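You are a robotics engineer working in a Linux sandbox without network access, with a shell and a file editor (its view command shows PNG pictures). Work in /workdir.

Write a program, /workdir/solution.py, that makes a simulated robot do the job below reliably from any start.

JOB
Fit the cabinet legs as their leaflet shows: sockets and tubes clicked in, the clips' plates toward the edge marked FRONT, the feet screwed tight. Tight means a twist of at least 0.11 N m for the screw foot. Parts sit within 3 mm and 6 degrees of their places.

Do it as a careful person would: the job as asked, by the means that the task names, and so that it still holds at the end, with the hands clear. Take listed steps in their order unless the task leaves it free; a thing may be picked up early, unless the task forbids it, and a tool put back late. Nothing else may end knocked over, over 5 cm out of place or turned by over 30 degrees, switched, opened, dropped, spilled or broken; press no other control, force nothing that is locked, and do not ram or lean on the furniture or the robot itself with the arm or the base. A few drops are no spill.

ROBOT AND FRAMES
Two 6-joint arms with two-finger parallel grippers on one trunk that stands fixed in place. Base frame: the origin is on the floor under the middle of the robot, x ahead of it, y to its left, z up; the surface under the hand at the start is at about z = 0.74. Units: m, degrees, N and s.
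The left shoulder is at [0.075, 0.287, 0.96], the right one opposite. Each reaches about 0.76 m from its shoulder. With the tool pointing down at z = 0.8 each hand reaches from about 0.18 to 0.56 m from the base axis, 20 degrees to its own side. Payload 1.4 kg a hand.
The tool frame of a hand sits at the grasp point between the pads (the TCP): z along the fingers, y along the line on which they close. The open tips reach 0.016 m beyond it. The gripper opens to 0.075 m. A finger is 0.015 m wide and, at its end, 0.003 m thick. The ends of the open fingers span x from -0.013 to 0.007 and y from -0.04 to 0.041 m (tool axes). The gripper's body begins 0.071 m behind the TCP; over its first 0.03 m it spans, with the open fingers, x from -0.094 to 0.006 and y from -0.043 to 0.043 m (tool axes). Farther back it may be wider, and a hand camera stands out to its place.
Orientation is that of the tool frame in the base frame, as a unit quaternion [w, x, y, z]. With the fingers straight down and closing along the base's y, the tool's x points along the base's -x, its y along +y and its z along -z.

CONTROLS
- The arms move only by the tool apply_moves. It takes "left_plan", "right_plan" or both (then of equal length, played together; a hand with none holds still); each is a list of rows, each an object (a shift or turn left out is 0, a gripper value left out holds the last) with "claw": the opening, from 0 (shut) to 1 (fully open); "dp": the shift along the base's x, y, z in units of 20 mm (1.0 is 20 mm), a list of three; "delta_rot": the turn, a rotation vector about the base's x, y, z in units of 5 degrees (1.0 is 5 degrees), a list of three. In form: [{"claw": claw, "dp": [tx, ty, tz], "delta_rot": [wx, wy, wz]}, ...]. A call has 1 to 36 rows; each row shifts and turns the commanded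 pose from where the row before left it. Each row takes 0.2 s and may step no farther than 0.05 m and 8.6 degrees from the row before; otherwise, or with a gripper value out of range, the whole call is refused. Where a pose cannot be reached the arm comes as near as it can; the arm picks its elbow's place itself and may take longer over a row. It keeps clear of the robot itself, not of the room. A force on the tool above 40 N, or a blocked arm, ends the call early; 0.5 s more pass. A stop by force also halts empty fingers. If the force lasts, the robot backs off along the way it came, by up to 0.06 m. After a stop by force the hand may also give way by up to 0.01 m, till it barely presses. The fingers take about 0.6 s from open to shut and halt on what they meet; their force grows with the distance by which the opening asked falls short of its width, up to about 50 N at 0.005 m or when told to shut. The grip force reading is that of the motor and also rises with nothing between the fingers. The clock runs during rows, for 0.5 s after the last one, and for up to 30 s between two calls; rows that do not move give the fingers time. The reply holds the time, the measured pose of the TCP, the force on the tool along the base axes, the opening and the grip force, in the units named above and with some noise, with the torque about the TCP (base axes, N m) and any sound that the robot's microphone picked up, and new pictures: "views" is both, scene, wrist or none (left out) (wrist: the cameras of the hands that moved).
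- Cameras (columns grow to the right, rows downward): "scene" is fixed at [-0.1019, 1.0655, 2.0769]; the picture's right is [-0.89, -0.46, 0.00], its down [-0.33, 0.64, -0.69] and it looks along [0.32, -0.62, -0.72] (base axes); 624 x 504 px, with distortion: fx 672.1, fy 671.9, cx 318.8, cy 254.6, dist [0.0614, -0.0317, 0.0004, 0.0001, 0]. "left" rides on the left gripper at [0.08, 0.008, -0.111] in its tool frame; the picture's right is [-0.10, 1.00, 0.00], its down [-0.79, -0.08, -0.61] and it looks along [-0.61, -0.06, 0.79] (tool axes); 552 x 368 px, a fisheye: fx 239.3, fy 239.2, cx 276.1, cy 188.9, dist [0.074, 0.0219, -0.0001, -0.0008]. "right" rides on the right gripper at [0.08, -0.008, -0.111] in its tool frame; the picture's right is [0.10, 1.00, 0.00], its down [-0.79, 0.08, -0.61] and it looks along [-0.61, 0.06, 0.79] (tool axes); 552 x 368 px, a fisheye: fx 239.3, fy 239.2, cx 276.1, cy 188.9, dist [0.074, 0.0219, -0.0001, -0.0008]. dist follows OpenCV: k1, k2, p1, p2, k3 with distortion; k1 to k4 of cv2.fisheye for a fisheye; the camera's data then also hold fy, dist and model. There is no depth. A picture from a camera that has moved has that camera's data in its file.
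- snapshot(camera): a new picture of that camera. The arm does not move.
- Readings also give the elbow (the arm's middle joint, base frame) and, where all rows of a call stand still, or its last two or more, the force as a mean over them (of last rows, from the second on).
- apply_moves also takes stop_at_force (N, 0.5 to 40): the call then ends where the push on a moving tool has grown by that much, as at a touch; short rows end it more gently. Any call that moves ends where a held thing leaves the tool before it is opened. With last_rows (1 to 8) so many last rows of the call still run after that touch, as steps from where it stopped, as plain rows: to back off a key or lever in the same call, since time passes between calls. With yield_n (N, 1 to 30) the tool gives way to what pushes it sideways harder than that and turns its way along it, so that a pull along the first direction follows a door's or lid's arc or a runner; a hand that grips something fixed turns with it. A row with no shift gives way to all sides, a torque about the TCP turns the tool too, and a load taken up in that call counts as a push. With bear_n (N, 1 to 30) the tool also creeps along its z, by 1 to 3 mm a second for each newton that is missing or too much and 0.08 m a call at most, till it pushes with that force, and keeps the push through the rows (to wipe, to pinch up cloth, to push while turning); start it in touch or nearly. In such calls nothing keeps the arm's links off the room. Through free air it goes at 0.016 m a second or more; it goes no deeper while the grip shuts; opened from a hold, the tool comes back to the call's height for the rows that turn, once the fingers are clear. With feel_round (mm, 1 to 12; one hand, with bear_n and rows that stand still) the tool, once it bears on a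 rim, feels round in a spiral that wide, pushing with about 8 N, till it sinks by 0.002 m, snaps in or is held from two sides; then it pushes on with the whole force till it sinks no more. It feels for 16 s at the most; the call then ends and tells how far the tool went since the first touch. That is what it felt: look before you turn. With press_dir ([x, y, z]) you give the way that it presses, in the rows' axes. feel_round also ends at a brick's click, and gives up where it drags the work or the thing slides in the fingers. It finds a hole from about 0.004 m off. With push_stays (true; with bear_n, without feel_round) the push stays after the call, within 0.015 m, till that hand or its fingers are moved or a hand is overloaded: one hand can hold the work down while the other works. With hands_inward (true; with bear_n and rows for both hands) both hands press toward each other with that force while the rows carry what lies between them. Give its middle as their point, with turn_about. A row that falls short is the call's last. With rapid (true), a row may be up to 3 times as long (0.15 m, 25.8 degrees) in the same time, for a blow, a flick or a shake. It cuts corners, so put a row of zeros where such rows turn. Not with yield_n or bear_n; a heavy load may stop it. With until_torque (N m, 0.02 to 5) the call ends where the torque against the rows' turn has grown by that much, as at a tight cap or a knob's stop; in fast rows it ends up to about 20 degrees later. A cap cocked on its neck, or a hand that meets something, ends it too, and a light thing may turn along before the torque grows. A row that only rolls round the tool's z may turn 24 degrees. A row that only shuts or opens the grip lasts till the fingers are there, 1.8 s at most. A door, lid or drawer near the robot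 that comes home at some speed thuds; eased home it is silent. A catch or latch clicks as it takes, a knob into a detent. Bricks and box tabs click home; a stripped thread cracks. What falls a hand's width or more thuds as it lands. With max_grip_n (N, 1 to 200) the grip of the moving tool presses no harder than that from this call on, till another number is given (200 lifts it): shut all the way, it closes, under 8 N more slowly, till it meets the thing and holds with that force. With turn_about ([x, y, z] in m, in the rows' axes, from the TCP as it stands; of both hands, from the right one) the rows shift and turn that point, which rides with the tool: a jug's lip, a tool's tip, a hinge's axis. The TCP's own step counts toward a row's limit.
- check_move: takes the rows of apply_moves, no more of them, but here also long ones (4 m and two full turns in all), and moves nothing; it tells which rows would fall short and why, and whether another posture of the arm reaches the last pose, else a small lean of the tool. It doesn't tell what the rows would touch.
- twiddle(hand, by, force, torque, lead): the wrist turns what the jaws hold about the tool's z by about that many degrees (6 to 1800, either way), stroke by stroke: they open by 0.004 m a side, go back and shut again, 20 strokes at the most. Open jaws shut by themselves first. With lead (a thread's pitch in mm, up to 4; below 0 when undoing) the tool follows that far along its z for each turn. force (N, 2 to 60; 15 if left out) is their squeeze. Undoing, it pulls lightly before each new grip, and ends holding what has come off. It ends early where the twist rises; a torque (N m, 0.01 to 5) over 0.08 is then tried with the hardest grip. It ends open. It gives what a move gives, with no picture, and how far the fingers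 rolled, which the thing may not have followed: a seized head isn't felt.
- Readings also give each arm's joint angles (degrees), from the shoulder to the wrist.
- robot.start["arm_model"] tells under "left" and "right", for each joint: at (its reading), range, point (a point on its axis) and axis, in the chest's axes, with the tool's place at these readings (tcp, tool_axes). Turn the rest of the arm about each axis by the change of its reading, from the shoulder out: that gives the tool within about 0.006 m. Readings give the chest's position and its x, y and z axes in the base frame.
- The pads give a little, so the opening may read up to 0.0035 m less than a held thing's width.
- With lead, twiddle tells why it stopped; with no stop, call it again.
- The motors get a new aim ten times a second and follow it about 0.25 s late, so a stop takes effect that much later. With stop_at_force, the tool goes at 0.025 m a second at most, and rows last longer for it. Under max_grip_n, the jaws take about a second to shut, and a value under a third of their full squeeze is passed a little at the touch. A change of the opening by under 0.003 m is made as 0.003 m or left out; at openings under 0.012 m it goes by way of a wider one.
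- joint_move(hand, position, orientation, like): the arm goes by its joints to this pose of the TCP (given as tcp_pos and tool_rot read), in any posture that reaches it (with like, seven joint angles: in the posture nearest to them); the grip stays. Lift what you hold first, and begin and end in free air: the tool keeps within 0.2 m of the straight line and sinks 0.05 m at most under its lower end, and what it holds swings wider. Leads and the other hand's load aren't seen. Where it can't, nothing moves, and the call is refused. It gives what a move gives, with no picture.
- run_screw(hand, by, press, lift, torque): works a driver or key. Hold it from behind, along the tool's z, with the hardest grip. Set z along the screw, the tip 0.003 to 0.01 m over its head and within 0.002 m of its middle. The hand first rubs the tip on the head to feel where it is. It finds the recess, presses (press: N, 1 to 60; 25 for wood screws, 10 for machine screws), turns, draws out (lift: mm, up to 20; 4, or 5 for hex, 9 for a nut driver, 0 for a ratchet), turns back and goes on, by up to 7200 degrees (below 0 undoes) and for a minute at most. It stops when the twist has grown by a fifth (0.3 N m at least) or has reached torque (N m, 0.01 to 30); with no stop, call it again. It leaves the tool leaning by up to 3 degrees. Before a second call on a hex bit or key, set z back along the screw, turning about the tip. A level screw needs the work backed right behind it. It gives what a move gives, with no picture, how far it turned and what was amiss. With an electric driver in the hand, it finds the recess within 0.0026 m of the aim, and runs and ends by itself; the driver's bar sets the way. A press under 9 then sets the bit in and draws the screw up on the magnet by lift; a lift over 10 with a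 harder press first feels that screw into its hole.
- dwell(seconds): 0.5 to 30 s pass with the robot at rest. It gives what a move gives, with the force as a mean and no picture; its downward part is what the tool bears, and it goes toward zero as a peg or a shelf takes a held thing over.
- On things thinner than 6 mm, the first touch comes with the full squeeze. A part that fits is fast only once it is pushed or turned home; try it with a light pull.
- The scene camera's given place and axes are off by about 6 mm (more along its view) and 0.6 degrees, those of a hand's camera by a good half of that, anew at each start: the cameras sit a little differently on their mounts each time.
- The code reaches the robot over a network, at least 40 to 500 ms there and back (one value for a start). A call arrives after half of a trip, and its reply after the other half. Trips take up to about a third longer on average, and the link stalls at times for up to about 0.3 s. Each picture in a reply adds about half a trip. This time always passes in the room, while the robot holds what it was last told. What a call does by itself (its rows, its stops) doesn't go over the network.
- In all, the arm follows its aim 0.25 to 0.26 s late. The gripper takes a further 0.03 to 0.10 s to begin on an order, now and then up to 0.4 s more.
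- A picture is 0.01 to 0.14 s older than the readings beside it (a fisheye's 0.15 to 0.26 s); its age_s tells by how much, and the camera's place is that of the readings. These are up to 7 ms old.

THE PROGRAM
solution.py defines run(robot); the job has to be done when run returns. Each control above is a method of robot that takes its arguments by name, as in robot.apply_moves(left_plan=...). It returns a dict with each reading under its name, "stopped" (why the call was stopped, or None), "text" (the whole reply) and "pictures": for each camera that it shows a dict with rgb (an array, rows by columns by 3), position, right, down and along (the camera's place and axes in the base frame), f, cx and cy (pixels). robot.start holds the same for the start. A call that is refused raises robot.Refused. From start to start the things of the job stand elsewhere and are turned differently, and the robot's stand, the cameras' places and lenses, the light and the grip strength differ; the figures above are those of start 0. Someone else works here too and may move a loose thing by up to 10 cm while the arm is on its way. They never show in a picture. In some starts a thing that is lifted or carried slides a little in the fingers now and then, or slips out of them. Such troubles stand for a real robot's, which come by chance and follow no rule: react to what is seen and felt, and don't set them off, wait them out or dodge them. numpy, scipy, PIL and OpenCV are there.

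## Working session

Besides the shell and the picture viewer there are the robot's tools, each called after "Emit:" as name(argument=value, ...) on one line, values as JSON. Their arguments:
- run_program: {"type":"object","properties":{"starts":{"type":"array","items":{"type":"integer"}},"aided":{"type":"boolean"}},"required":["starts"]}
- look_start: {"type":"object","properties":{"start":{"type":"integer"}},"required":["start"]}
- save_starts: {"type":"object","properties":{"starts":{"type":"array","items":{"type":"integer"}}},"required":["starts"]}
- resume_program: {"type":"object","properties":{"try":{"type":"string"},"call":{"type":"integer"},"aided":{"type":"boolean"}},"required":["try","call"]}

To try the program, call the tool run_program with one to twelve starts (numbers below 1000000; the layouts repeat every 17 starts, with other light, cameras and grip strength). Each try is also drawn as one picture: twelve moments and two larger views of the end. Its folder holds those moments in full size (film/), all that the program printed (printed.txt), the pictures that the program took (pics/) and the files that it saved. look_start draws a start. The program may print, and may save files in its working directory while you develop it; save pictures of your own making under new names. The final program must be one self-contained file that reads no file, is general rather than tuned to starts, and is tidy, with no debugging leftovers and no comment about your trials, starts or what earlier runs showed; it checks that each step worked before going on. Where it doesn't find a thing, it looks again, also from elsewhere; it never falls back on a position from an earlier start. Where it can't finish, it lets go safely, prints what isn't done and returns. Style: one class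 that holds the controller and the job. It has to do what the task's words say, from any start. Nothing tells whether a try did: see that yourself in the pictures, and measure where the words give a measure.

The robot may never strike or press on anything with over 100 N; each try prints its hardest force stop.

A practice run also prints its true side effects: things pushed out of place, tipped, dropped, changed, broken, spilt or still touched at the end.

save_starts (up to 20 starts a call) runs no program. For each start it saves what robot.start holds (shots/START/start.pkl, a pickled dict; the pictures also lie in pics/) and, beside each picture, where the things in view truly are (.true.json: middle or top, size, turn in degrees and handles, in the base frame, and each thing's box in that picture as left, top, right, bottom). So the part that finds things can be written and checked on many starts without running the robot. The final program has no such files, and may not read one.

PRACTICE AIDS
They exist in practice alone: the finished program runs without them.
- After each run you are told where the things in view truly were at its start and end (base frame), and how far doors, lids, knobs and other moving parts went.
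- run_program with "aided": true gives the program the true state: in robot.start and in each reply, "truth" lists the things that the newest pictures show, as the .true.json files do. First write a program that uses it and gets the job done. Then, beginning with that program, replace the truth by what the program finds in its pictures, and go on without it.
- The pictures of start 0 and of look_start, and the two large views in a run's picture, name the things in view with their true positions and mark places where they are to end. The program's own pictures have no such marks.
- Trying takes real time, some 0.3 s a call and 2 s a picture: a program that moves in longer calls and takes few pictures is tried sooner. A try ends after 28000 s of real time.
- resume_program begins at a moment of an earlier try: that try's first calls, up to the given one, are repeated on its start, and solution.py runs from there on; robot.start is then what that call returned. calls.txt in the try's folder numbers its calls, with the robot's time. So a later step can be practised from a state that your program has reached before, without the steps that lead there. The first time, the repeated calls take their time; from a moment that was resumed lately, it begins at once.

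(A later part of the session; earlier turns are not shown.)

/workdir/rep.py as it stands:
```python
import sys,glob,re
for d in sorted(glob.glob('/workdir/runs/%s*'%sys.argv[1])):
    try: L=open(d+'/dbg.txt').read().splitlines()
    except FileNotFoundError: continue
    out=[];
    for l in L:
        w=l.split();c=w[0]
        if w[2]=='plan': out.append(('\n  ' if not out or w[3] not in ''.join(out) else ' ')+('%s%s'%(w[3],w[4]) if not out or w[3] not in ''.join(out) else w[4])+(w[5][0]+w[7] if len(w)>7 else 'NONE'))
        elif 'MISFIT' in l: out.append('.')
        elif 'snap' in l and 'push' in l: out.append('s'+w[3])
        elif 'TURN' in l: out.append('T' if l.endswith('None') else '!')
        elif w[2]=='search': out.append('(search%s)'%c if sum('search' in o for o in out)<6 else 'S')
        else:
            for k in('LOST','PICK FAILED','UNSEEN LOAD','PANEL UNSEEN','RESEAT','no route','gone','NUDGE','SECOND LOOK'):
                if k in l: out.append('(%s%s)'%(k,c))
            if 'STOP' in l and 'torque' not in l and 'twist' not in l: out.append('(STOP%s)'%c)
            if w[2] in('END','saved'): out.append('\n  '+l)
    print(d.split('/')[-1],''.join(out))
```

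```bash
cd /workdir; cp -r src src_044; python3 rep.py 044 | cut -c1-900; cat seg.py; ls runs/044_start87 | head -30
```

```text
044_start83 
  socket3r30.s18 2l30....s18 1r30.s18 0l30...s12
  tube3l-0 3r10.s12 2l10.s18 1l-60 1r10.s18 0l-90 0l-40 0r10.s18
  clip1l-0 1r10.... 0l-0..
  foot3r10..TTTTTT!! 2r20.TTTTTT!! 1r-0.TTTTTT!! 0r20.TTTTTT!!
  #951 1940s END {'socket': [], 'tube': [], 'clip': [], 'foot': []}
  #951 1940s saved state cpu 179 real 1819
044_start84 
  socket0r30..s18 1l30.s12 2r30..s12 3l30.s12
  tube0r20.s18 1l10.s12 3l10.s12 2l-40 2r10..s6
  clip1l10...... 0l-0 0r10............ 0r10........(SECOND LOOK#586)(PANEL UNSEEN#587)(search#601) 0r-0...........
  foot1r30.TTTTTTT!! 0r10.TTTTTT!! 3r-0.TTTTTT!! 2r-10.TTTTTT!!
  #1121 2168s END {'socket': [], 'tube': [], 'clip': [], 'foot': []}
  #1121 2168s saved state cpu 177 real 2118
044_start85 
  socket2l30.s12 3r30.s18 0l30..(RESEAT#166).s24 1r30..s18
  tube2l20.s18 3l-0 3r10..s18 0l10..s18 1l20.s12
  clip0l10............ 0l10.. 1r10............
  foot2r-0 2l20(PICK FAILED#626)(search#641) 2l20.TTTTTTTTTT!! 3r10.TTTTTTT!! 0r30..TTTTTT!! 1r10.TTTTTT!!
  #1102 2349s END {'socket': [], 'tube': [], 'clip': [], 'foot': []}
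  #1102 2349s saved state cpu 181 real 2194
044_start86 
  socket3r30.s18 2l30..s12 1r30..s12 0l30..s12
  tube3r30.s12 2l-0..s18 1l60 1r10.s6 0r-60 0r10.s18
  clip1r-0.. 0l10............ 0r10............ 0r10............ 0r10............ 0l10.........
  foot3r10.TTTTTTT!! 2r30.TTTTTTTTTTT!! 1r-0.TTTTTT!! 0r30.TTTTTT!!
  #1306 2441s END {'socket': [], 'tube': [], 'clip': [], 'foot': []}
  #1306 2441s saved state cpu 186 real 2468
044_start87 
  socket2r30..s12 3r30..s12 0l30..s12 1r40.s18
  tube2l10.s18 3r30.s18 0l10.s24 1l110 1r60 1r10..s12
  clip0l10.. 1r-10.(STOP#402)(LOST#403)(search#417)(search#439)(search#477) 1NONE(search#489)(search#511)(search#549) 1NONESSS 1NONESSS 1NONESSS 1NONESSS 1NONESSS 1NONESSS 1NONESSS 1NONESSS 1NONESSS
  #1206 3339s END {'socket': [], 'tube': [], 'clip': [1], 'foot': [2, 3, 0, 1]}
  #1206 3339s saved state cpu 528 real 2443
044_start88 
  socket0r30..s12 1l30..s12 2r30..(RESEAT#183). 3l30.s12
  tube0l-0 0r20.s18 1l10.s18 2l30.s18 3l120 3l-90 3l-50 3l10.s18
  clip0l-0 0r20.. 1l-10..
  foot0r20.TTTTTTTTTTT!! 1r-0 1l10.TTTTTTT!! 2r-0.TTTTTT!! 3r30.TTTTTT!!
  #971 1904s END {'socket': [], 'tube': [], 'clip': [], 'foot': []}
  #971 1904s saved state cpu 165 real 1769
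044_start89 
  socket1r30...s12 0r30.s12 3l30. 2r40..(RESEAT#205).s18
  tube1r20.s18 0l20 0r10.s24 3l10.s18 2l130 2l130 2r60 2r10.s18
  clip1r-10 1r20.. 0l20 0r10..
  foot1r20.TTTTTTTTTT!! 0r-0.TTTTTT!! 3r-10.TTTTTT!! 2r50(SECOND LOOK#829)(search#842) 2r-50 2r10.TTTTTT!!
  #976 1970s END {'socket': [], 'tube': [], 'clip': [], 'foot': []}
  #976 1970s saved state cpu 171 real 1891
import sys,glob,re
d=glob.glob('/workdir/runs/%s*start%s'%(sys.argv[1],sys.argv[2]))[0]
for l in open(d+'/dbg.txt'):
    m=re.match(r'#(\d+) \d+s (.*)',l)
    if m and int(sys.argv[3])<=int(m[1])<=int(sys.argv[4]) and (len(sys.argv)>5 or not re.match('panel|local',m[2])): print('#'+m[1],re.sub(r' +',' ',m[2])[:int(sys.argv[5]) if len(sys.argv)>5 else 250])
calls.txt
dbg.txt
film
film.png
o
pics
printed.txt
solution.py
st
state.pkl
```

View /workdir/runs/044_start87/film.png

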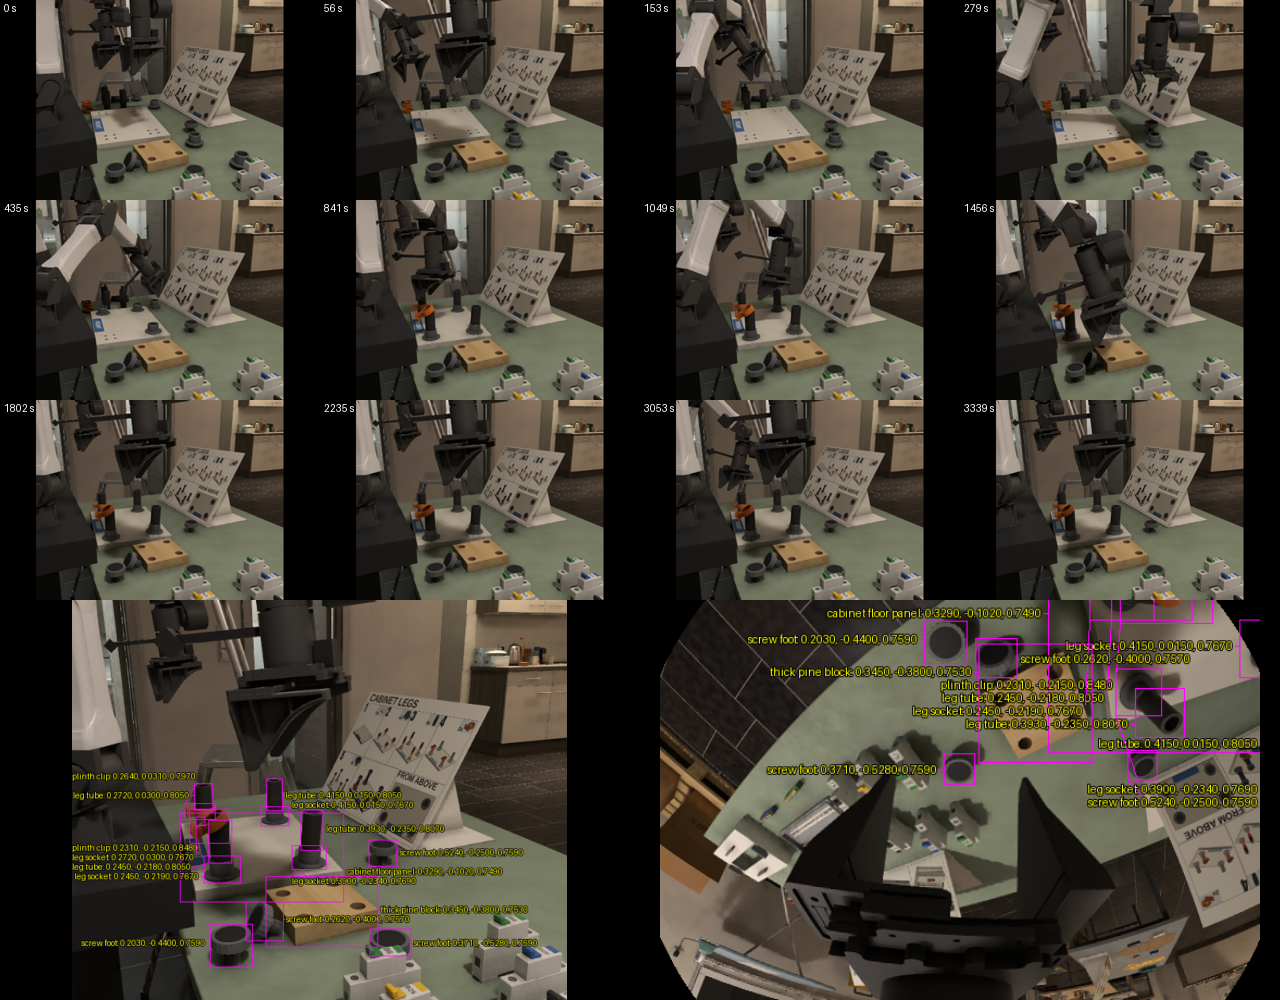

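```bash
cd /workdir; python3 seg.py 044 87 385 420 230
```

```text
#386 load 0.41 0.0 -0.1 -0.0 0.0 0.8 0.1
#386 panel 0.74 [ 0.7 -2.4 0.6 -0.2 0.2 -0.2]
#389  hook 6 [-4. 0. 68.3] [ -2. -16.8 -0.4] lag [-2. 0.8 0.6] F [3.1, 1.8, 0.2] Tz 0.0 gap 0.0408 
#390  hook 6 [-3.8 0. 60.4] [ -2.1 -16.7 -0.3] lag [ 0.6 -0.6 -1.2] F [0.2, -0.3, 2.3] Tz -0.05 gap 0.0408 
#391  hook 6 [ 1.2 -0.7 58.8] [ -2.1 -15.8 0.2] lag [6. 0.6 0.7] F [-5.1, -0.6, -0.7] Tz -0.02 gap 0.0408 
#392  offered [-0.8 -0.1 57.9] [ 0.2 1.3 -0. ] lag [ 2.8 0. -4.8] F [1.0, 0.9, 14.7] Tz 0.0 gap 0.0408 
#393 SLIPPED 0.56 [ 0.003 0. -0.01 0. -0.314 0. ]
#393 load 0.56 5.2 -0.1 -6.8 -0.7 -12.7 0.5
#393 panel 0.69 [-0.3 1.5 -0.4 0.1 0.2 0.1]
#393  MISFIT clip [ 2.7 -0.3 52.4] [-0.5 -0.4] 0.4 lean 11.2
#394  slide 6 [-4.4 0.9 49.3] [ -0.5 1.6 -97.3] lag [ 15.6 0.1 -14.5] F [3.1, -0.2, 18.0] Tz 0.04 gap 0.0408 
#395  slide 6 [-7.3 0.5 47.9] [ -1.1 2. -97.2] lag [ 20.4 -1.7 -18.9] F [8.2, 0.1, 20.2] Tz 0.13 gap 0.0408 
#396  slide 12 [-8.1 1.1 45.4] [ -1.4 1.9 -97. ] lag [ 34.4 -0.8 -26.7] F [7.3, 0.5, 25.8] Tz 0.16 gap 0.0408 
#397  slide 18 [-7.3 1.6 40.3] [ -1.5 1.6 -97.4] lag [ 48.2 -1.2 -32.6] F [1.9, 1.1, 26.4] Tz 0.09 gap 0.0408 
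#398  slide 18 [-9.4 0.1 38.5] [ -2.1 1.7 -97.5] lag [ 50.3 -1.3 -35.8] F [3.4, 3.3, 33.0] Tz 0.14 gap 0.0406 
#399  slide 24 [-7.4 0.2 31.5] [ -1.5 1.6 -97.2] lag [ 63.3 -0.7 -37.8] F [3.7, 2.9, 30.4] Tz 0.12 gap 0.04 
#400  slide 24 [-9.2 -0.3 28. ] [ -2.1 1.9 -97.2] lag [ 64.8 0.1 -41.1] F [3.3, 2.5, 37.0] Tz 0.15 gap 0.04 
#401  slide 24 [-7.6 0.2 19.7] [ -1.1 1.5 -96.8] lag [ 63.5 -0.1 -36.3] F [-1.8, 2.5, 26.6] Tz 0.14 gap 0.039 
#402 STOP right [ 270.9 -221.5 803.2] lag [34.4 1.2 -8.8] F [0.4, -2.6, 1.3] T [0.07, -0.67, 0.15] gap 0.0107 0.1 ['stopped in row 4 (right hand): the held thing left the tool; the commanded pose is now the measured one']
#402  slide 24 [24.9 -1.7 -7.5] [ 4.9 -5.5 -95.4] lag [0. 0. 0.] F [0.4, -2.6, 1.3] Tz 0.15 gap 0.0107 ['stopped in row 4 (right hand): the held thing left the tool; the commanded pose is now the measured one']
#403 LOST right [ 271.4 -221.4 804.1] lag [-0.6 -0.6 3.2] F [2.2, 0.8, -3.7] T [0.01, -0.05, 0.04] gap 0.0 6.8 []
#417 panel 0.59 [0.5 1.4 1.2 0.1 0.1 0.5]
#417 askew clip [0.2537 0.0303 0.7789] 0.62 3 0.0 [0.97 0.08 0.24]
#417 on legs clip [(1, np.float64(0.1)), (1, np.float64(0.13)), (1, np.float64(0.08)), (1, np.float64(0.09)), (1, np.float64(0.11)), (1, np.float64(0.08)), (1, np.float64(0.11)), (1, np.float64(0.1)), (1, np.float64(0.1)), (1, np.float
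#417 search 0.17 6 {'socket': 0, 'tube': 0, 'foot': 0, 'clip': 1, 'block': 0}
```

```bash
cd /workdir; cat dev.py; sed -n 1,202p src/model.py
```

```text
import sys,pickle,time;sys.path.insert(0,'/workdir')
from full import *
import full,traceback
np.set_printoptions(precision=4,suppress=True,linewidth=200)
full.wrap=wrap=lambda a,period=2*np.pi:(a+period/2)%period-period/2
class Dev(LegFitter):
    def __init__(s,robot):
        s.calls=0;s.now=robot.start.get('truth');s.truth0=s.now;s.t0=time.time();s.cpu0=time.process_time();LegFitter.__init__(s,robot)
    def log(s,*a):
        print('#%d %.0fs'%(s.calls,s.reply.get('time_s',0)),*a,file=open('dbg.txt','a') if s.robot is not None else sys.stdout)
    def called(s,name,r):
        s.calls+=1
        if 'truth' in r: s.now=r['truth']
    def looked(s,v):
        v.truth=s.now;v.call=s.calls
        s.__dict__.setdefault('record',[]).append(SimpleNamespace(call=s.calls,hand=v.hand,tool=v.tool,truth=s.now,q=v.q,play=v.play,gap=v.gap))
    def follow(s,h,commands,**o):
        a=(s.calls,h,s.joints[h].copy(),backward(h,s.aim[h]),backward(h,np.array(commands)),s.lead[h].copy())
        r=LegFitter.follow(s,h,commands,**o)
        s.__dict__.setdefault('moves',[]).append(a+(s.joints[h].copy(),r,[f.name for f in traceback.extract_stack()[-5:-1]]))
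        return r
    def show(s,h,tag=''):
        r=s.reply;std=('time_s','chest','left_','right_','left joints','right joints','truth')
        T=s.tool(h);e=s.reading(h)
        s.log(tag,h,(T[:3,3]*1000).round(1),'lag',((s.aim[h][:3,3]-e[:3,3])*1000).round(1),'F',r[h+'_force'],'T',r[h+'_torque'],'gap',r[h+'_finger_gap'],r[h+'_gripper_force'],[l[:150] for l in r['text'].split('\n') if not l.startswith(std)])
    def save(s,name='state'):
        d={k:v for k,v in s.__dict__.items() if k not in('robot','field')};keep=[]
        for v in s.views: keep.append({k:v.__dict__.pop(k) for k in list(v.__dict__) if k in('blind','edges','masks')})
        pickle.dump(d,open(name+'.pkl','wb'))
        for v,k in zip(s.views,keep): v.__dict__.update(k)
        s.log('saved',name,'cpu %.0f real %.0f'%(time.process_time()-s.cpu0,time.time()-s.t0))
    @classmethod
    def load(c,robot,path,views=False):
        s=c.__new__(c);s.__dict__.update(pickle.load(open(path,'rb')));s.robot=robot;s.set_heights(s.heights);s.__dict__.setdefault('doubtful',None);s.__dict__.setdefault('fast',set());s.__dict__.setdefault('suspects',[]);s.__dict__.setdefault('width',{h:OPEN for h in HANDS});s.__dict__.setdefault('mishaps',{h:[] for h in HANDS});s.__dict__.setdefault('leaning',{});s.__dict__.setdefault('unsure',set());s.__dict__.setdefault('lead',{h:np.zeros(6) for h in HANDS})
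        if getattr(s,'table',None) is not None and not views: s.views=[]
        if getattr(s,'white',None):
            for v in s.views: s.develop(v)
        s.t0=time.time();s.cpu0=time.process_time()
        return s
    def overlay(s,v,things,half=50,k=3,others=(),pegs=False,at=None):
        P=[project(v.lens,apply(inverse(v.pose),s.contour(v,t,list(things)+list(others),pg)[0])) for t in things for pg in((False,True) if pegs and t.kind=='socket' else (False,))]
        uv=np.vstack(P);c=project(v.lens,apply(inverse(v.pose),apply(things[0].pose,SURFACES[things[0].kind].mean(0)) if at is None else at)).round()
        im=cv2.getRectSubPix(v.rgb,(2*half+1,2*half+1),(float(c[0]),float(c[1])));im=(255*(im/255.)**.6).astype(np.uint8)
        im=cv2.resize(im,None,fx=k,fy=k,interpolation=cv2.INTER_CUBIC)[...,::-1].copy()
        for x,y in (uv-c+half+.5)*k-.5: cv2.circle(im,(int(round(x)),int(round(y))),1,(0,255,255),-1)
        return im
    def brief(s):
        x,sd=s.fitted_by;k=np.array([1e3,1e3,1e3,1/DEG,1/DEG,1/DEG,1])
        return ' '.join('%.1f'%a for a in x*k)+' | '+' '.join('%.1f'%a for a in sd*k)
    def keep(s,v,things,**k):
        import os
        if s.robot is None: return
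        os.makedirs('o',exist_ok=True);s.kept=getattr(s,'kept',0)+1
        cv2.imwrite('o/%03d_%d.png'%(s.calls,s.kept),s.overlay(v,things,**k))
    def state(s,h,seat,tag):
        r=s.reply;std=('time_s','chest','left_','right_','left joints','right joints','truth')
        P=s.tool(h)@s.held[h].grasp if s.held[h] else s.tool(h)
        s.log('  ',tag,((P[:3,3]-seat[:3,3])*1e3).round(1),(rotvec(P[:3,:3]@seat[:3,:3].T)/DEG).round(1),'lag',((s.aim[h][:3,3]-s.reading(h)[:3,3])*1000).round(1),'F',r[h+'_force'],'Tz',r[h+'_torque'][2],'gap',r[h+'_finger_gap'],[l[:130] for l in r['text'].split('\n') if not l.startswith(std)] or '')
    def change(s,a,b):
        return ' '.join('%.1f'%x for x in np.r_[(b-a)[:3,3]*1e3,rotvec(b[:3,:3]@a[:3,:3].T)/DEG])
    def mark(s,kind,leg):
        if s.robot is None: return
        import os;os.makedirs('st',exist_ok=True)
        d={k:v for k,v in s.__dict__.items() if k not in('robot','field','record','moves','views','truth0')};d['views']=[]
        d['reply']={k:v for k,v in s.reply.items() if k!='pictures'}
        pickle.dump(d,open('st/%04d_%s%d.pkl'%(s.calls,kind,leg),'wb'))
from src.shape import *


def distance(solids, points):
    """How far points are from the solids; negative inside. Bores count as filled."""
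    nearest = np.full(points.shape[:-1], np.inf)
    for solid in solids:
        if solid[0] == "box":
            gap = np.maximum(solid[1] - points, points - solid[2])
        else:
            _, x, y, radius, _, low, high = solid
            gap = np.stack([np.hypot(points[..., 0] - x, points[..., 1] - y) - radius,
                            np.maximum(low - points[..., 2], points[..., 2] - high)], -1)
        nearest = np.minimum(nearest, np.linalg.norm(np.maximum(gap, 0), axis=-1) + np.minimum(gap.max(-1), 0))
    return nearest


def surface(solids):
    """Points spread over the outside of the solids."""
    points = []
    for solid in solids:
        if solid[0] == "box":
            points += itertools.product(*zip(solid[1], solid[2]))
            continue
        _, x, y, radius, _, low, high = solid
        for a in np.linspace(0, 2 * np.pi, 4 if radius < 0.005 else 12, endpoint=False):
            points += [(x + radius * np.cos(a), y + radius * np.sin(a), z)
                       for z in np.linspace(low, high, 2 + int((high - low) / 0.03))]
    return np.array(points)


# ---------------------------------------------------------------- the kit and the gripper (mm)

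TABLE = 0.74
PANEL_TOP = TABLE + 0.018
LEGS = np.array([[-0.125, -0.072], [0.125, -0.072], [-0.125, 0.072], [0.125, 0.072]])  # the front pair first
LEG_NAMES = ("first front", "second front", "first back", "second back")
PEGS = np.array([[-0.014, -0.014], [-0.014, 0.014], [0.014, -0.014], [0.014, 0.014]])
HOLES = np.c_[(LEGS[:, None] + PEGS).reshape(-1, 2), np.zeros(16)]
LABEL = np.array(list(itertools.product((-0.05, -0.045, 0.045, 0.05), (-0.107, -0.099, -0.091), [0])))

SOLIDS = {
    "socket": [cylinder(29, 9, 13), cylinder(18.85, 13, 37.6)]
    + [cylinder(4.4, 0, 9, x=x, y=y) for x, y in 1000 * PEGS],
    "tube": [cylinder(13.8, 0, 23), cylinder(15.85, 23, 84.3)],
    "clip": [cylinder(20.9, 0, 15.7, 16.6), box((-5.7, 5.7), (-32.3, -20), (0, 15.7)),
             box((-20.7, 20.7), (-35.8, -32.3), (0, 21.7))],
    "foot": [cylinder(9, 0, 25), cylinder(23.85, 25, 36.8)],
    "panel": [box((-170.2, 170.2), (-118.3, 118.3), (-17, 0))],
    "block": [box((-60, 60), (-60, 60), (0, 26.5))]}
RINGS = {"socket": [(0.0142, 0.0376 * UP)], "tube": [(0.0105, 0.0843 * UP)], "foot": [(0.0188, 0.0378 * UP)],
         "panel": [(0.0047, hole) for hole in HOLES]}
COLOURS = ("grey", "orange", "wood", "white", "green")
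COLOUR = {"socket": "grey", "tube": "grey", "foot": "grey", "clip": "orange", "block": "wood", "panel": "white"}
SURFACES = {kind: surface(solids) for kind, solids in SOLIDS.items()}
CORES = {kind: np.vstack([points, (points + points.mean(0)) / 2]) for kind, points in SURFACES.items()}
INSIDES = {kind: 0.8 * points + 0.2 * points.mean(0) for kind, points in CORES.items()}


def resting(kind, x=0.0, y=0.0, lift=0.0):
    """The pose of a thing turned by so many degrees, lying on a level surface with its middle over the origin."""
    pose = turn(x * DEG, y * DEG)
    points = apply(pose, SURFACES[kind])
    return shift(*-points.mean(0)[:2], lift - points[:, 2].min()) @ pose


# The ways each thing can lie, the proper one first, and in how many headings to look for it.
RESTS = {"block": [(resting("block"), 25)],
         "socket": [(resting("socket"), 1), (resting("socket", 112), 24), (resting("socket", 180), 1)],
         "tube": [(resting("tube"), 1), (resting("tube", 90), 24)],
         "foot": [(resting("foot"), 1), (resting("foot", 59), 12), (resting("foot", 90), 12),
                  (resting("foot", 180), 1), (resting("foot", lift=0.007), 1)],
         "clip": [(resting("clip"), 24), (resting("clip", 174), 24), (resting("clip", 90), 12),
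                  (resting("clip", y=90), 12), (resting("clip", y=-90), 12)]}
# The ways a part may be put down for a new grasp, the proper one first; a tilted socket rights itself.
SETTINGS = {"socket": [resting("socket"), resting("socket", 112), resting("socket", 25), resting("socket", 18, 18)],
            "tube": [resting("tube"), resting("tube", 90)],
            "foot": [resting("foot"), resting("foot", 59), resting("foot", 90), resting("foot", 105)],
            "clip": [rest for rest, _ in RESTS["clip"][:3]]}
ORDER = ("socket", "tube", "clip", "foot")
CLICKING = ("socket", "tube")
COUNTS = {"socket": 4, "tube": 4, "foot": 4, "clip": 2, "block": 1}

# Sections of a finger: place along it, its two edges and its thickness.
FINGER = np.array([[16, -2, 7, 3], [0, -13, 7, 6], [-20, -30, 7, 11], [-40, -56, 7, 18],
                   [-55, -85, 7, 25], [-71, -90, 7, 25]]) / 1000
ROBOT_STAND = [box((-100, 163), (-435, 435), (813, 851))] + [
    cylinder(56, 851, 990, x=60, y=y) for y in (-300, 300)]


def gripper_spheres():
    """Spheres that fill out the shut gripper, in the tool frame: middle, radius and the way it moves on opening."""
    spheres = []
    for z in np.array([16, 8, 0, -10, -20, -30, -40, -47, -55, -71]) / 1000:
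        low, high, thick = (np.interp(-z, -FINGER[:, 0], FINGER[:, k]) for k in (1, 2, 3))
        section = [(x, y, 0) for x in (low, high) for y in (0, thick)]
        section += [(x, thick / 2, thick / 2) for x in np.linspace(
            low + thick / 2, high - thick / 2, int((high - low) / max(thick, 0.008)) + 1)]
        spheres += [(x, side * y, z, radius, side) for x, y, radius in section for side in (-1, 1)]
    spheres += [(x, y, -0.088, 0.019, 0) for x in np.linspace(-0.08, -0.008, 4) for y in np.linspace(-0.034, 0.034, 4)]
    spheres += [(-0.044, 0, z, 0.038, 0) for z in (-0.125, -0.166)]
    spheres += [(x, 0, -0.135, 0.014, 0) for x in (0, 0.03, 0.055)] + [(0.085, 0, -0.122, 0.024, 0)]
    return np.array(spheres)


GRIPPER = gripper_spheres()


def hand_spheres(tools, gaps):
    """The middles of these spheres at the tool's poses and openings, and their radii."""
    spread = np.multiply.outer(np.minimum(gaps, OPEN) / 2, np.outer(GRIPPER[:, 4], [0, 1, 0]))
    return apply(tools, GRIPPER[:, :3] + spread), GRIPPER[:, 3]


def hand_mask(lens, mount, gap):
    """Where a hand's camera sees its own gripper, or nothing."""
    rows, columns = np.mgrid[:lens["size"][0], :lens["size"][1]]
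    mask = (np.hypot(columns - lens["cx"], rows - lens["cy"]) > 1.15 * lens["f"]).astype(np.uint8)
    mask[:2] = mask[-2:] = 1
    hulls = [list(itertools.product((-0.094, 0.006), (-0.05, 0, 0.05), (-0.066, -0.13)))]
    for side, i in itertools.product((-1, 1), range(len(FINGER) - 1)):
        hulls.append([(x, side * (gap / 2 + y), z) for z, low, high, thick in FINGER[i:i + 2]
                      for x in (low, high) for y in (0, thick)])
    for hull in hulls:
        corners = project(lens, apply(inverse(mount), hull)).round().astype(np.int32)
        cv2.fillConvexPoly(mask, cv2.convexHull(corners), 1)
    return cv2.dilate(mask, np.ones((7, 7), np.uint8)).astype(np.float32)


def tool_pose(place, yaw=0.0, lean=0.0):
    """The tool at a place; with a lean the fingers point away from the camera's side."""
    return frame(place) @ turn(z=yaw) @ turn(y=-np.asarray(lean)) @ FINGERS_DOWN


# ---------------------------------------------------------------- the table as a grid

CELL = 0.005
MAP_CORNER = np.array([0.1, -0.8, TABLE + CELL / 2])
SPACE = (MAP_CORNER + CELL * np.moveaxis(np.mgrid[:150, :280, :22], 0, -1)).astype(np.float32)
MAP = SPACE[:, :, 0].astype(float)


# ---------------------------------------------------------------- handling

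HOME = 0.0012  # a part that is no higher over its seat is home
UPRIGHT = (-22, 10, 52)  # the least, the best and the greatest lean of the tool for a push, in degrees

# How each part is held and fitted: the width between the pads, the height of their touch on the part and how far
# beyond the TCP it lies, the grip; its turns that look the same; the height of its seat over the panel; how far
# over the seat it first meets its place, and how far over it it may be let go; the tool's leans in fitting it.
PARTS = {
    "socket": SimpleNamespace(width=0.0377, height=0.030, beyond=0.007, grip=50, symmetry=4, seat=-0.009,
                              entry=0.009, stays=0.007, leans=(18, 35, 52)),
    "tube": SimpleNamespace(width=0.0317, height=0.068, beyond=0.005, grip=50, symmetry=24, seat=0.005,
                            entry=0.0235, stays=0.018, leans=UPRIGHT),
    "clip": SimpleNamespace(width=0.0418, height=0.011, beyond=0.0105, grip=50, symmetry=1, seat=0.0286,
                            entry=0.0607, stays=0.044, leans=(-22, 10, 42)),
    "foot": SimpleNamespace(width=0.0477, height=0.031, beyond=0.009, grip=30, symmetry=24, seat=0.0702,
                            entry=0.019, stays=0.017, leans=(-22, 5, 52))}
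# Other holds, for a part that has fallen awkwardly: width, height and place as above, the least lean, and the cost.
SPARE_HOLDS = {"socket": [(0.058, 0.011, 0.005, 110, 5)], "tube": [(0.0317, 0.042, 0.005, 40, 5)],
               "foot": [(0.0477, 0.030, 0.0135, 90, 5)]}
OPEN = 0.075
SLACK = 0.018  # the fingers open by so much more than a part's width
RISE = 0.035  # the hand comes and goes so high over its work
PEG_CIRCLE = 0.02  # the radius on which a socket's pegs stand
PUSHES = (6, 12, 18, 24, 29, 34)  # the steps in which a push grows, in newtons
PITCH = 0.003
THREAD = 0.012  # a foot that is set into its tube stands so far over its seat
STROKE_STEP = 8 * DEG
TIME_LIMIT = 6000  # no new step is begun after so many seconds
STIFFNESS = np.array([300, 300, 160, 11, 11, 8])  # of the joints, N m per radian
DRAG = np.array([0.05, 0.23, 0.13, 0.44, 0.51, 0.55]) * DEG  # how far friction holds each joint behind its aim

# How a part may have slid along its axis and swung between the pads.
SLIPS = [turn(y=swing * DEG) @ shift(z=slide / 1000) for slide in (0, -5, 5, -10, -15) for swing in (0, -9, 9, -18, 18)]

# The stages in which a clip's ring is hooked over the rim of a tube: its tilt, and how far outside the tube and how
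# far under the rim the low side of its bore is led.
BORE = 0.0166
HOOKING = np.array([shift(0.01585 + outside, 0, -under) @ turn(y=tilt * DEG) @ shift(x=-BORE)
                    for tilt, outside, under in ((17, 0.004, -0.003), (17, 0.004, 0.0055), (17, -0.005, 0.0055),
                                                 (0, -0.003, 0.008))])


def grasps_of(kind):
    """Poses of the tool in a part's frame, the widths between the pads, what each grasp costs, and a number that
    grasps share if the part's symmetry makes them alike."""
    part = PARTS[kind]
    holds = np.array([(part.width, part.height, part.beyond, 0, 0)] + SPARE_HOLDS.get(kind, []))
    hold, around, lean = np.mgrid[:len(holds), :24, -15:16].reshape(3, -1)
    width, height, beyond, least_lean, cost = holds[hold].T
    tools = tool_pose(height[:, None] * UP, around * 15 * DEG, lean * 10 * DEG) @ shift(-0.001, 0, -beyond)
    able = np.abs(lean * 10) >= least_lean
    for slack, least in ((0.004, 0.0015), (SLACK, 0.004)):
        points, radii = hand_spheres(tools, width + slack)
        able &= (distance(SOLIDS[kind], points) - radii).min(1) > least
    families = np.unique((around % (24 // part.symmetry) + 24 * (lean + 31 * hold))[able], return_inverse=True)[1]
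    return SimpleNamespace(tools=tools[able], widths=width[able], costs=cost[able], families=families)


GRASPS = {kind: grasps_of(kind) for kind in PARTS}
```

```bash
cd /workdir; for s in 83 84 85 86 88 89; do echo == $s; grep -E "plan clip|hook|offered|MISFIT clip|SLIPPED|load" runs/044_start$s/dbg.txt | awk '/plan clip/{f=1} /MISFIT foot/{exit} f' | grep -E "plan clip|MISFIT clip|SLIPPED" | sed -E 's/ +/ /g; s/ [0-9]+s / /' | cut -c1-90 | head -48; done
```

```text
== 83
#401 plan clip 1 left 2.2 -0
#416 plan clip 1 right 0.1 10
#433 MISFIT clip [ 1.1 1.5 60.9] [1.3 1.6] 0.4 lean 0.7
#441 MISFIT clip [ 2.4 0.5 60.5] [2.2 0.4] -0.5 lean 1.1
#447 MISFIT clip [ 0.6 1. 52. ] [-5.9 -3.4] 0.1 lean 1.2
#457 MISFIT clip [ 0.5 0.3 -1.8] [-45.8 -32.2] 0.2 lean 1.1
#460 plan clip 0 left 0.3 -0
#480 MISFIT clip [-0.4 -1.6 55.4] [-3.1 -2.9] -0.3 lean 0.2
#491 MISFIT clip [-0.3 -0.3 -0.8] [-31.9 -16.4] 0.1 lean 1.1
== 84
#324 plan clip 1 left 1.2 10
#341 MISFIT clip [ 1.4 1.6 62.2] [2.6 2.1] -0.6 lean 0.4
#348 MISFIT clip [ 1.1 1.2 58.7] [-0.4 0.4] -1.1 lean 1.1
#356 MISFIT clip [ 0.2 -1.3 61.3] [ 0.7 -1.1] -0.1 lean 0.3
#363 MISFIT clip [ 0.9 -1.4 60.1] [ 0.4 -1.6] -0.3 lean 0.5
#370 MISFIT clip [ 2.7 -1.2 54.7] [-1.8 -3.5] -0.7 lean 0.9
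#383 MISFIT clip [-0. 0.3 -0.6] [-44.6 -25.1] 0.7 lean 1.9
#386 plan clip 0 left 2.2 -0
#401 plan clip 0 right 0.1 10
#420 MISFIT clip [ 2.5 -1.4 59.9] [ 1.9 -1.6] 0.2 lean 0.8
#427 MISFIT clip [-0.8 3.9 61.4] [-0.3 4.1] 0.4 lean 0.9
#435 MISFIT clip [ 1.9 -0.3 61. ] [ 2.2 -0.3] 0.0 lean 0.6
#442 MISFIT clip [ 2.5 1. 60.9] [2.7 1. ] 0.6 lean 0.4
#449 MISFIT clip [ 1.1 1.2 60.6] [1. 1.2] 0.0 lean 0.4
#456 MISFIT clip [ 0.1 0.1 60.5] [-0.1 -0. ] -0.5 lean 0.5
#464 MISFIT clip [-0.2 -0.3 60.9] [-0.1 -0.3] -0.6 lean 0.9
#471 MISFIT clip [ 1.2 1.3 59.6] [0.3 1. ] 0.3 lean 0.9
#478 MISFIT clip [ 2.1 -0.5 58.5] [ 0.3 -1.1] -0.5 lean 0.7
#485 MISFIT clip [ 1. -0.7 60.2] [ 0.7 -0.8] 0.1 lean 0.9
#497 MISFIT clip [ 3.3 1.1 60.9] [3.5 1.1] 0.3 lean 0.8
#504 MISFIT clip [ 1.3 0.3 61. ] [1.5 0.4] -0.3 lean 0.5
#512 plan clip 0 right 0.2 10
#527 MISFIT clip [ 0. 0.2 61.5] [ 0.6 -0.1] -0.6 lean 0.3
#533 MISFIT clip [ 1.7 5.7 58.7] [0.2 6.4] 0.3 lean 2.3
#541 MISFIT clip [ 1.9 0.2 60. ] [1.3 0.5] 1.4 lean 2.4
#548 MISFIT clip [ 1.2 1.1 61.8] [2.1 0.6] -0.0 lean 0.4
#555 MISFIT clip [ 2.7 0.3 60.9] [2.9 0.2] 1.1 lean 1.4
#561 MISFIT clip [ 4.5 3.9 60.8] [4.5 3.9] -0.9 lean 0.5
#570 MISFIT clip [ 0.5 -1. 61.7] [ 1.3 -1.4] -0.4 lean 1.1
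#576 MISFIT clip [ 1.4 5.7 55. ] [-2.8 7.8] -0.1 lean 3.1
#611 plan clip 0 right 1.7 -0
#628 MISFIT clip [ 2.3 4.1 55.6] [-0.6 4. ] -0.1 lean 0.5
#635 MISFIT clip [ 0.8 2.7 60.3] [0.5 2.7] 0.2 lean 0.6
#641 MISFIT clip [ 0.3 0.9 60.6] [0.3 0.9] -0.1 lean 0.4
#649 MISFIT clip [ 0.2 0.2 60.7] [0.2 0.2] 0.3 lean 0.5
#657 MISFIT clip [ 0.1 -0.5 60.6] [ 0. -0.5] -0.6 lean 0.6
#664 MISFIT clip [-0.1 0.1 60.8] [-0.1 0.1] -0.0 lean 0.7
#673 MISFIT clip [-2.1 -0.4 59.6] [-2.7 -0.5] 0.1 lean 0.2
#679 MISFIT clip [-1.3 1.3 60.3] [-1.5 1.3] -0.1 lean 0.4
#685 MISFIT clip [-1.2 0.4 58.6] [-2.3 0.3] -0.1 lean 5.6
#691 MISFIT clip [ 0.3 0.2 54.9] [-2. 0.1] -0.4 lean 0.3
#702 MISFIT clip [-0.4 -0. -0.7] [-24.8 -1.9] -0.1 lean 0.3
== 85
#353 plan clip 0 left 0.1 10
#368 MISFIT clip [ 1.4 -1. 61.8] [ 2.5 -1. ] 0.2 lean 1.1
#377 MISFIT clip [-0.9 -4.2 62.1] [ 0.3 -4.2] -0.1 lean 1.7
#383 MISFIT clip [-0.9 0.4 61.1] [-0.6 0.4] -0.1 lean 1.5
#390 MISFIT clip [ 0. -0. 61.1] [ 0.4 -0. ] -0.2 lean 0.8
#397 MISFIT clip [-2. -3.3 59.9] [-2.7 -3.3] 0.1 lean 1.4
#403 MISFIT clip [ 0.5 0.7 61.3] [1.1 0.7] -0.1 lean 1.0
#412 MISFIT clip [ 1.6 3.1 60.2] [1.2 3.1] 0.5 lean 1.4
#424 MISFIT clip [ 2.7 -4.2 61.6] [ 3.6 -4.1] 0.1 lean 2.0
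#435 MISFIT clip [ 0.3 1.7 60.9] [0.5 1.7] 0.4 lean 0.6
#442 MISFIT clip [ 3.2 1.7 60.5] [3.1 1.6] -0.2 lean 0.1
#449 MISFIT clip [-0.5 -1.5 60.5] [-0.7 -1.5] 0.2 lean 0.7
#456 MISFIT clip [ 0.4 -2.8 60.1] [-0.1 -2.8] -0.4 lean 0.1
#464 plan clip 0 left 0.1 10
#480 MISFIT clip [-1.2 -1.1 56.6] [-3.7 1.4] -0.1 lean 0.5
#492 MISFIT clip [ 0.2 -0.3 -0.4] [-39. 36.6] 0.2 lean 1.2
#495 plan clip 1 right 0.1 10
#515 MISFIT clip [ 2.3 1.6 61.1] [2.6 1.7] -0.5 lean 0.4
#522 MISFIT clip [ 2.8 -0.6 60.2] [ 2.4 -0.8] 0.2 lean 0.5
#528 MISFIT clip [ 1.5 2.5 59.2] [0.1 1.9] -0.1 lean 1.6
#534 MISFIT clip [ 2.5 0.8 60.5] [2.3 0.7] -0.1 lean 0.9
#540 MISFIT clip [ 1.9 4. 60. ] [1.2 3.7] -0.0 lean 0.6
#549 MISFIT clip [-0.1 0.1 60.2] [-0.5 -0.1] 0.6 lean 1.7
#557 MISFIT clip [-3.1 0. 59.9] [-3.9 -0.4] 0.2 lean 1.8
#564 MISFIT clip [-0.8 0.2 60.3] [-1.1 0. ] -0.1 lean 3.0
#573 MISFIT clip [ 1. 1.2 60.2] [0.6 1. ] 0.3 lean 0.5
#579 MISFIT clip [ 0.7 3.5 60.1] [0.1 3.3] 0.4 lean 0.4
#585 MISFIT clip [ 0.6 -0. 56.3] [-3.6 -1.9] 0.4 lean 1.9
#596 MISFIT clip [-0.1 0.1 -0.5] [-55.3 -25.1] -0.2 lean 0.3
== 86
#358 plan clip 1 right 0.3 -0
#375 MISFIT clip [-0.5 1.1 55.6] [-3.5 1.5] 0.3 lean 0.6
#387 MISFIT clip [-0.6 0.2 0.8] [-37.5 4.8] -0.2 lean 0.6
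#390 plan clip 0 left 0.1 10
#406 MISFIT clip [ 0.9 0.1 60.8] [1. 0.1] -0.0 lean 0.7
#412 MISFIT clip [-0.4 -2.2 61. ] [-0.1 -2.4] -0.2 lean 0.8
#418 MISFIT clip [-0.1 -0.9 60.5] [-0.2 -0.8] 0.1 lean 0.9
#425 MISFIT clip [ 0.7 -0.3 59.7] [-0. 0.1] -0.0 lean 0.3
#431 MISFIT clip [ 0.8 -0.2 60.3] [ 0.6 -0.1] 0.3 lean 0.3
#437 MISFIT clip [ 2.2 -2.6 61.2] [ 2.6 -2.8] -0.2 lean 1.5
#448 MISFIT clip [ 1.1 0.1 61.1] [ 1.4 -0.1] 0.1 lean 0.9
#460 MISFIT clip [-0.6 -1.9 61.2] [-0.2 -2.2] -0.3 lean 1.0
#466 MISFIT clip [ 1. -0.7 61.2] [ 1.4 -0.9] 0.5 lean 1.3
#473 MISFIT clip [-1.4 -1.5 61.1] [-1.1 -1.7] -0.4 lean 1.4
#482 MISFIT clip [ 1.1 -0.2 59.8] [0.4 0.2] 0.0 lean 0.4
#488 MISFIT clip [ 0.2 -0.8 60.1] [-0.3 -0.6] 0.1 lean 0.5
#496 plan clip 0 right 0.1 10
#513 MISFIT clip [-0. -2.2 63. ] [ 1.6 -1. ] 0.0 lean 0.3
#519 MISFIT clip [-0.5 4.9 61. ] [-0.3 5. ] 0.2 lean 1.1
#529 MISFIT clip [-0.6 -0.5 63.2] [1.1 0.7] 0.1 lean 0.8
#537 MISFIT clip [ 0.5 0.3 60.3] [0.2 0. ] 0.2 lean 0.6
#545 MISFIT clip [ 5. 0.9 59.6] [4.2 0.3] -0.2 lean 0.5
#552 MISFIT clip [-1.7 3.6 61.8] [-1. 4.1] -0.3 lean 1.6
#564 MISFIT clip [ 0.7 -2.6 63.5] [ 2.6 -1.3] -0.3 lean 1.4
#571 MISFIT clip [-1.9 4.7 60.7] [-1.9 4.7] 0.3 lean 1.0
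#578 MISFIT clip [ 0.8 3.6 62.4] [1.9 4.5] 0.3 lean 0.1
#585 MISFIT clip [ 3.3 -1.6 60.7] [ 3.3 -1.6] 0.1 lean 0.7
#591 MISFIT clip [-2.9 0.2 61.9] [-2.1 0.8] 0.2 lean 1.6
#597 MISFIT clip [-1.8 3.9 59.8] [-2.5 3.4] -0.1 lean 1.2
#605 plan clip 0 right 0.2 10
#620 MISFIT clip [ 0.8 -0.7 61.6] [ 1.5 -1. ] -0.5 lean 0.4
#626 MISFIT clip [-0.5 4.3 60.4] [-0.8 4.3] 0.0 lean 0.6
#633 MISFIT clip [-1.4 -2.3 62.1] [-0.3 -2.7] 0.5 lean 0.7
#639 MISFIT clip [-1.2 -2. 61.3] [-0.7 -2.2] 1.1 lean 0.5
#645 MISFIT clip [-1.8 -0.7 60.9] [-1.7 -0.7] 0.3 lean 1.1
#652 MISFIT clip [-0.9 1.6 60.8] [-0.8 1.5] -0.2 lean 0.9
#662 MISFIT clip [ 0.9 -1.3 61.9] [ 1.9 -1.7] -0.1 lean 1.0
#671 MISFIT clip [-0.9 3.2 61. ] [-0.7 3.1] 0.2 lean 0.5
#679 MISFIT clip [-1.9 -2.9 62. ] [-0.9 -3.3] 0.6 lean 1.0
#685 MISFIT clip [ 4.7 1.8 60.8] [4.8 1.8] 0.3 lean 0.8
#691 MISFIT clip [-1.1 -0.7 61. ] [-0.8 -0.8] 0.2 lean 0.8
#698 MISFIT clip [ 2.3 2.4 55.9] [-1.5 3.9] -0.6 lean 1.2
#705 plan clip 0 right 0.2 10
#724 MISFIT clip [-1.1 1.6 62. ] [-2. 2.] 0.5 lean 0.4
#731 MISFIT clip [ 3. -0.5 61.9] [ 2.1 -0.1] -0.2 lean 0.6
#738 MISFIT clip [ 4.7 3.1 61.5] [4.1 3.3] -0.3 lean 1.8
#746 MISFIT clip [ 3.8 5.1 63.5] [1.7 6. ] -0.7 lean 0.9
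#753 MISFIT clip [ 0.1 0.2 64.4] [-2.6 1.4] -1.0 lean 0.9
== 88
#388 plan clip 0 left 2.6 -0
#403 plan clip 0 right 0.6 20
#421 MISFIT clip [ 0.4 0.7 57.9] [-2.6 1.7] 0.5 lean 0.2
#435 MISFIT clip [ 1.4 -0.5 -2.3] [-67.1 24. ] 0.0 lean 0.4
#438 plan clip 1 left 1.4 -10
#456 MISFIT clip [ 1. 0. 56.2] [2.2 1.3] 0.1 lean 1.4
#467 MISFIT clip [-0. 0.2 -0.4] [17.8 19.6] -0.7 lean 0.6
== 89
#381 plan clip 1 right 2.7 -10
#396 plan clip 1 right 0.5 20
#413 MISFIT clip [ 1.1 0.9 57.3] [-2.5 2.8] 0.1 lean 0.3
#423 MISFIT clip [ 0.9 -0.6 -1.8] [-63.5 34.3] -0.2 lean 0.6
#426 plan clip 0 left 2.7 20
#441 plan clip 0 right 0.1 10
#458 MISFIT clip [ 0.7 -0. 56.1] [-3.2 -1.1] -0.1 lean 0.8
#470 MISFIT clip [-0.6 -0.2 -0.3] [-53. -16.] -0.0 lean 0.1
```

```bash
cd /workdir; grep -n "plan clip" runs/044_start86/dbg.txt; ls runs/044_start86/st
```

```text
165:#358 685s plan clip 1 right 0.3 -0
193:#390 734s plan clip 0 left 0.1 10
287:#496 902s plan clip 0 right 0.1 10
381:#605 1078s plan clip 0 right 0.2 10
475:#705 1236s plan clip 0 right 0.2 10
569:#815 1410s plan clip 0 left 0.2 10
0086_socket3.pkl
0112_socket2.pkl
0145_socket1.pkl
0182_socket0.pkl
0217_tube3.pkl
0244_tube2.pkl
0273_tube1.pkl
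0289_tube1.pkl
0316_tube0.pkl
0331_tube0.pkl
0358_clip1.pkl
0390_clip0.pkl
0496_clip0.pkl
0605_clip0.pkl
0705_clip0.pkl
0815_clip0.pkl
0895_foot3.pkl
0912_foot3.pkl
0993_foot2.pkl
1015_foot2.pkl
1123_foot1.pkl
1142_foot1.pkl
1201_foot0.pkl
1224_foot0.pkl
```

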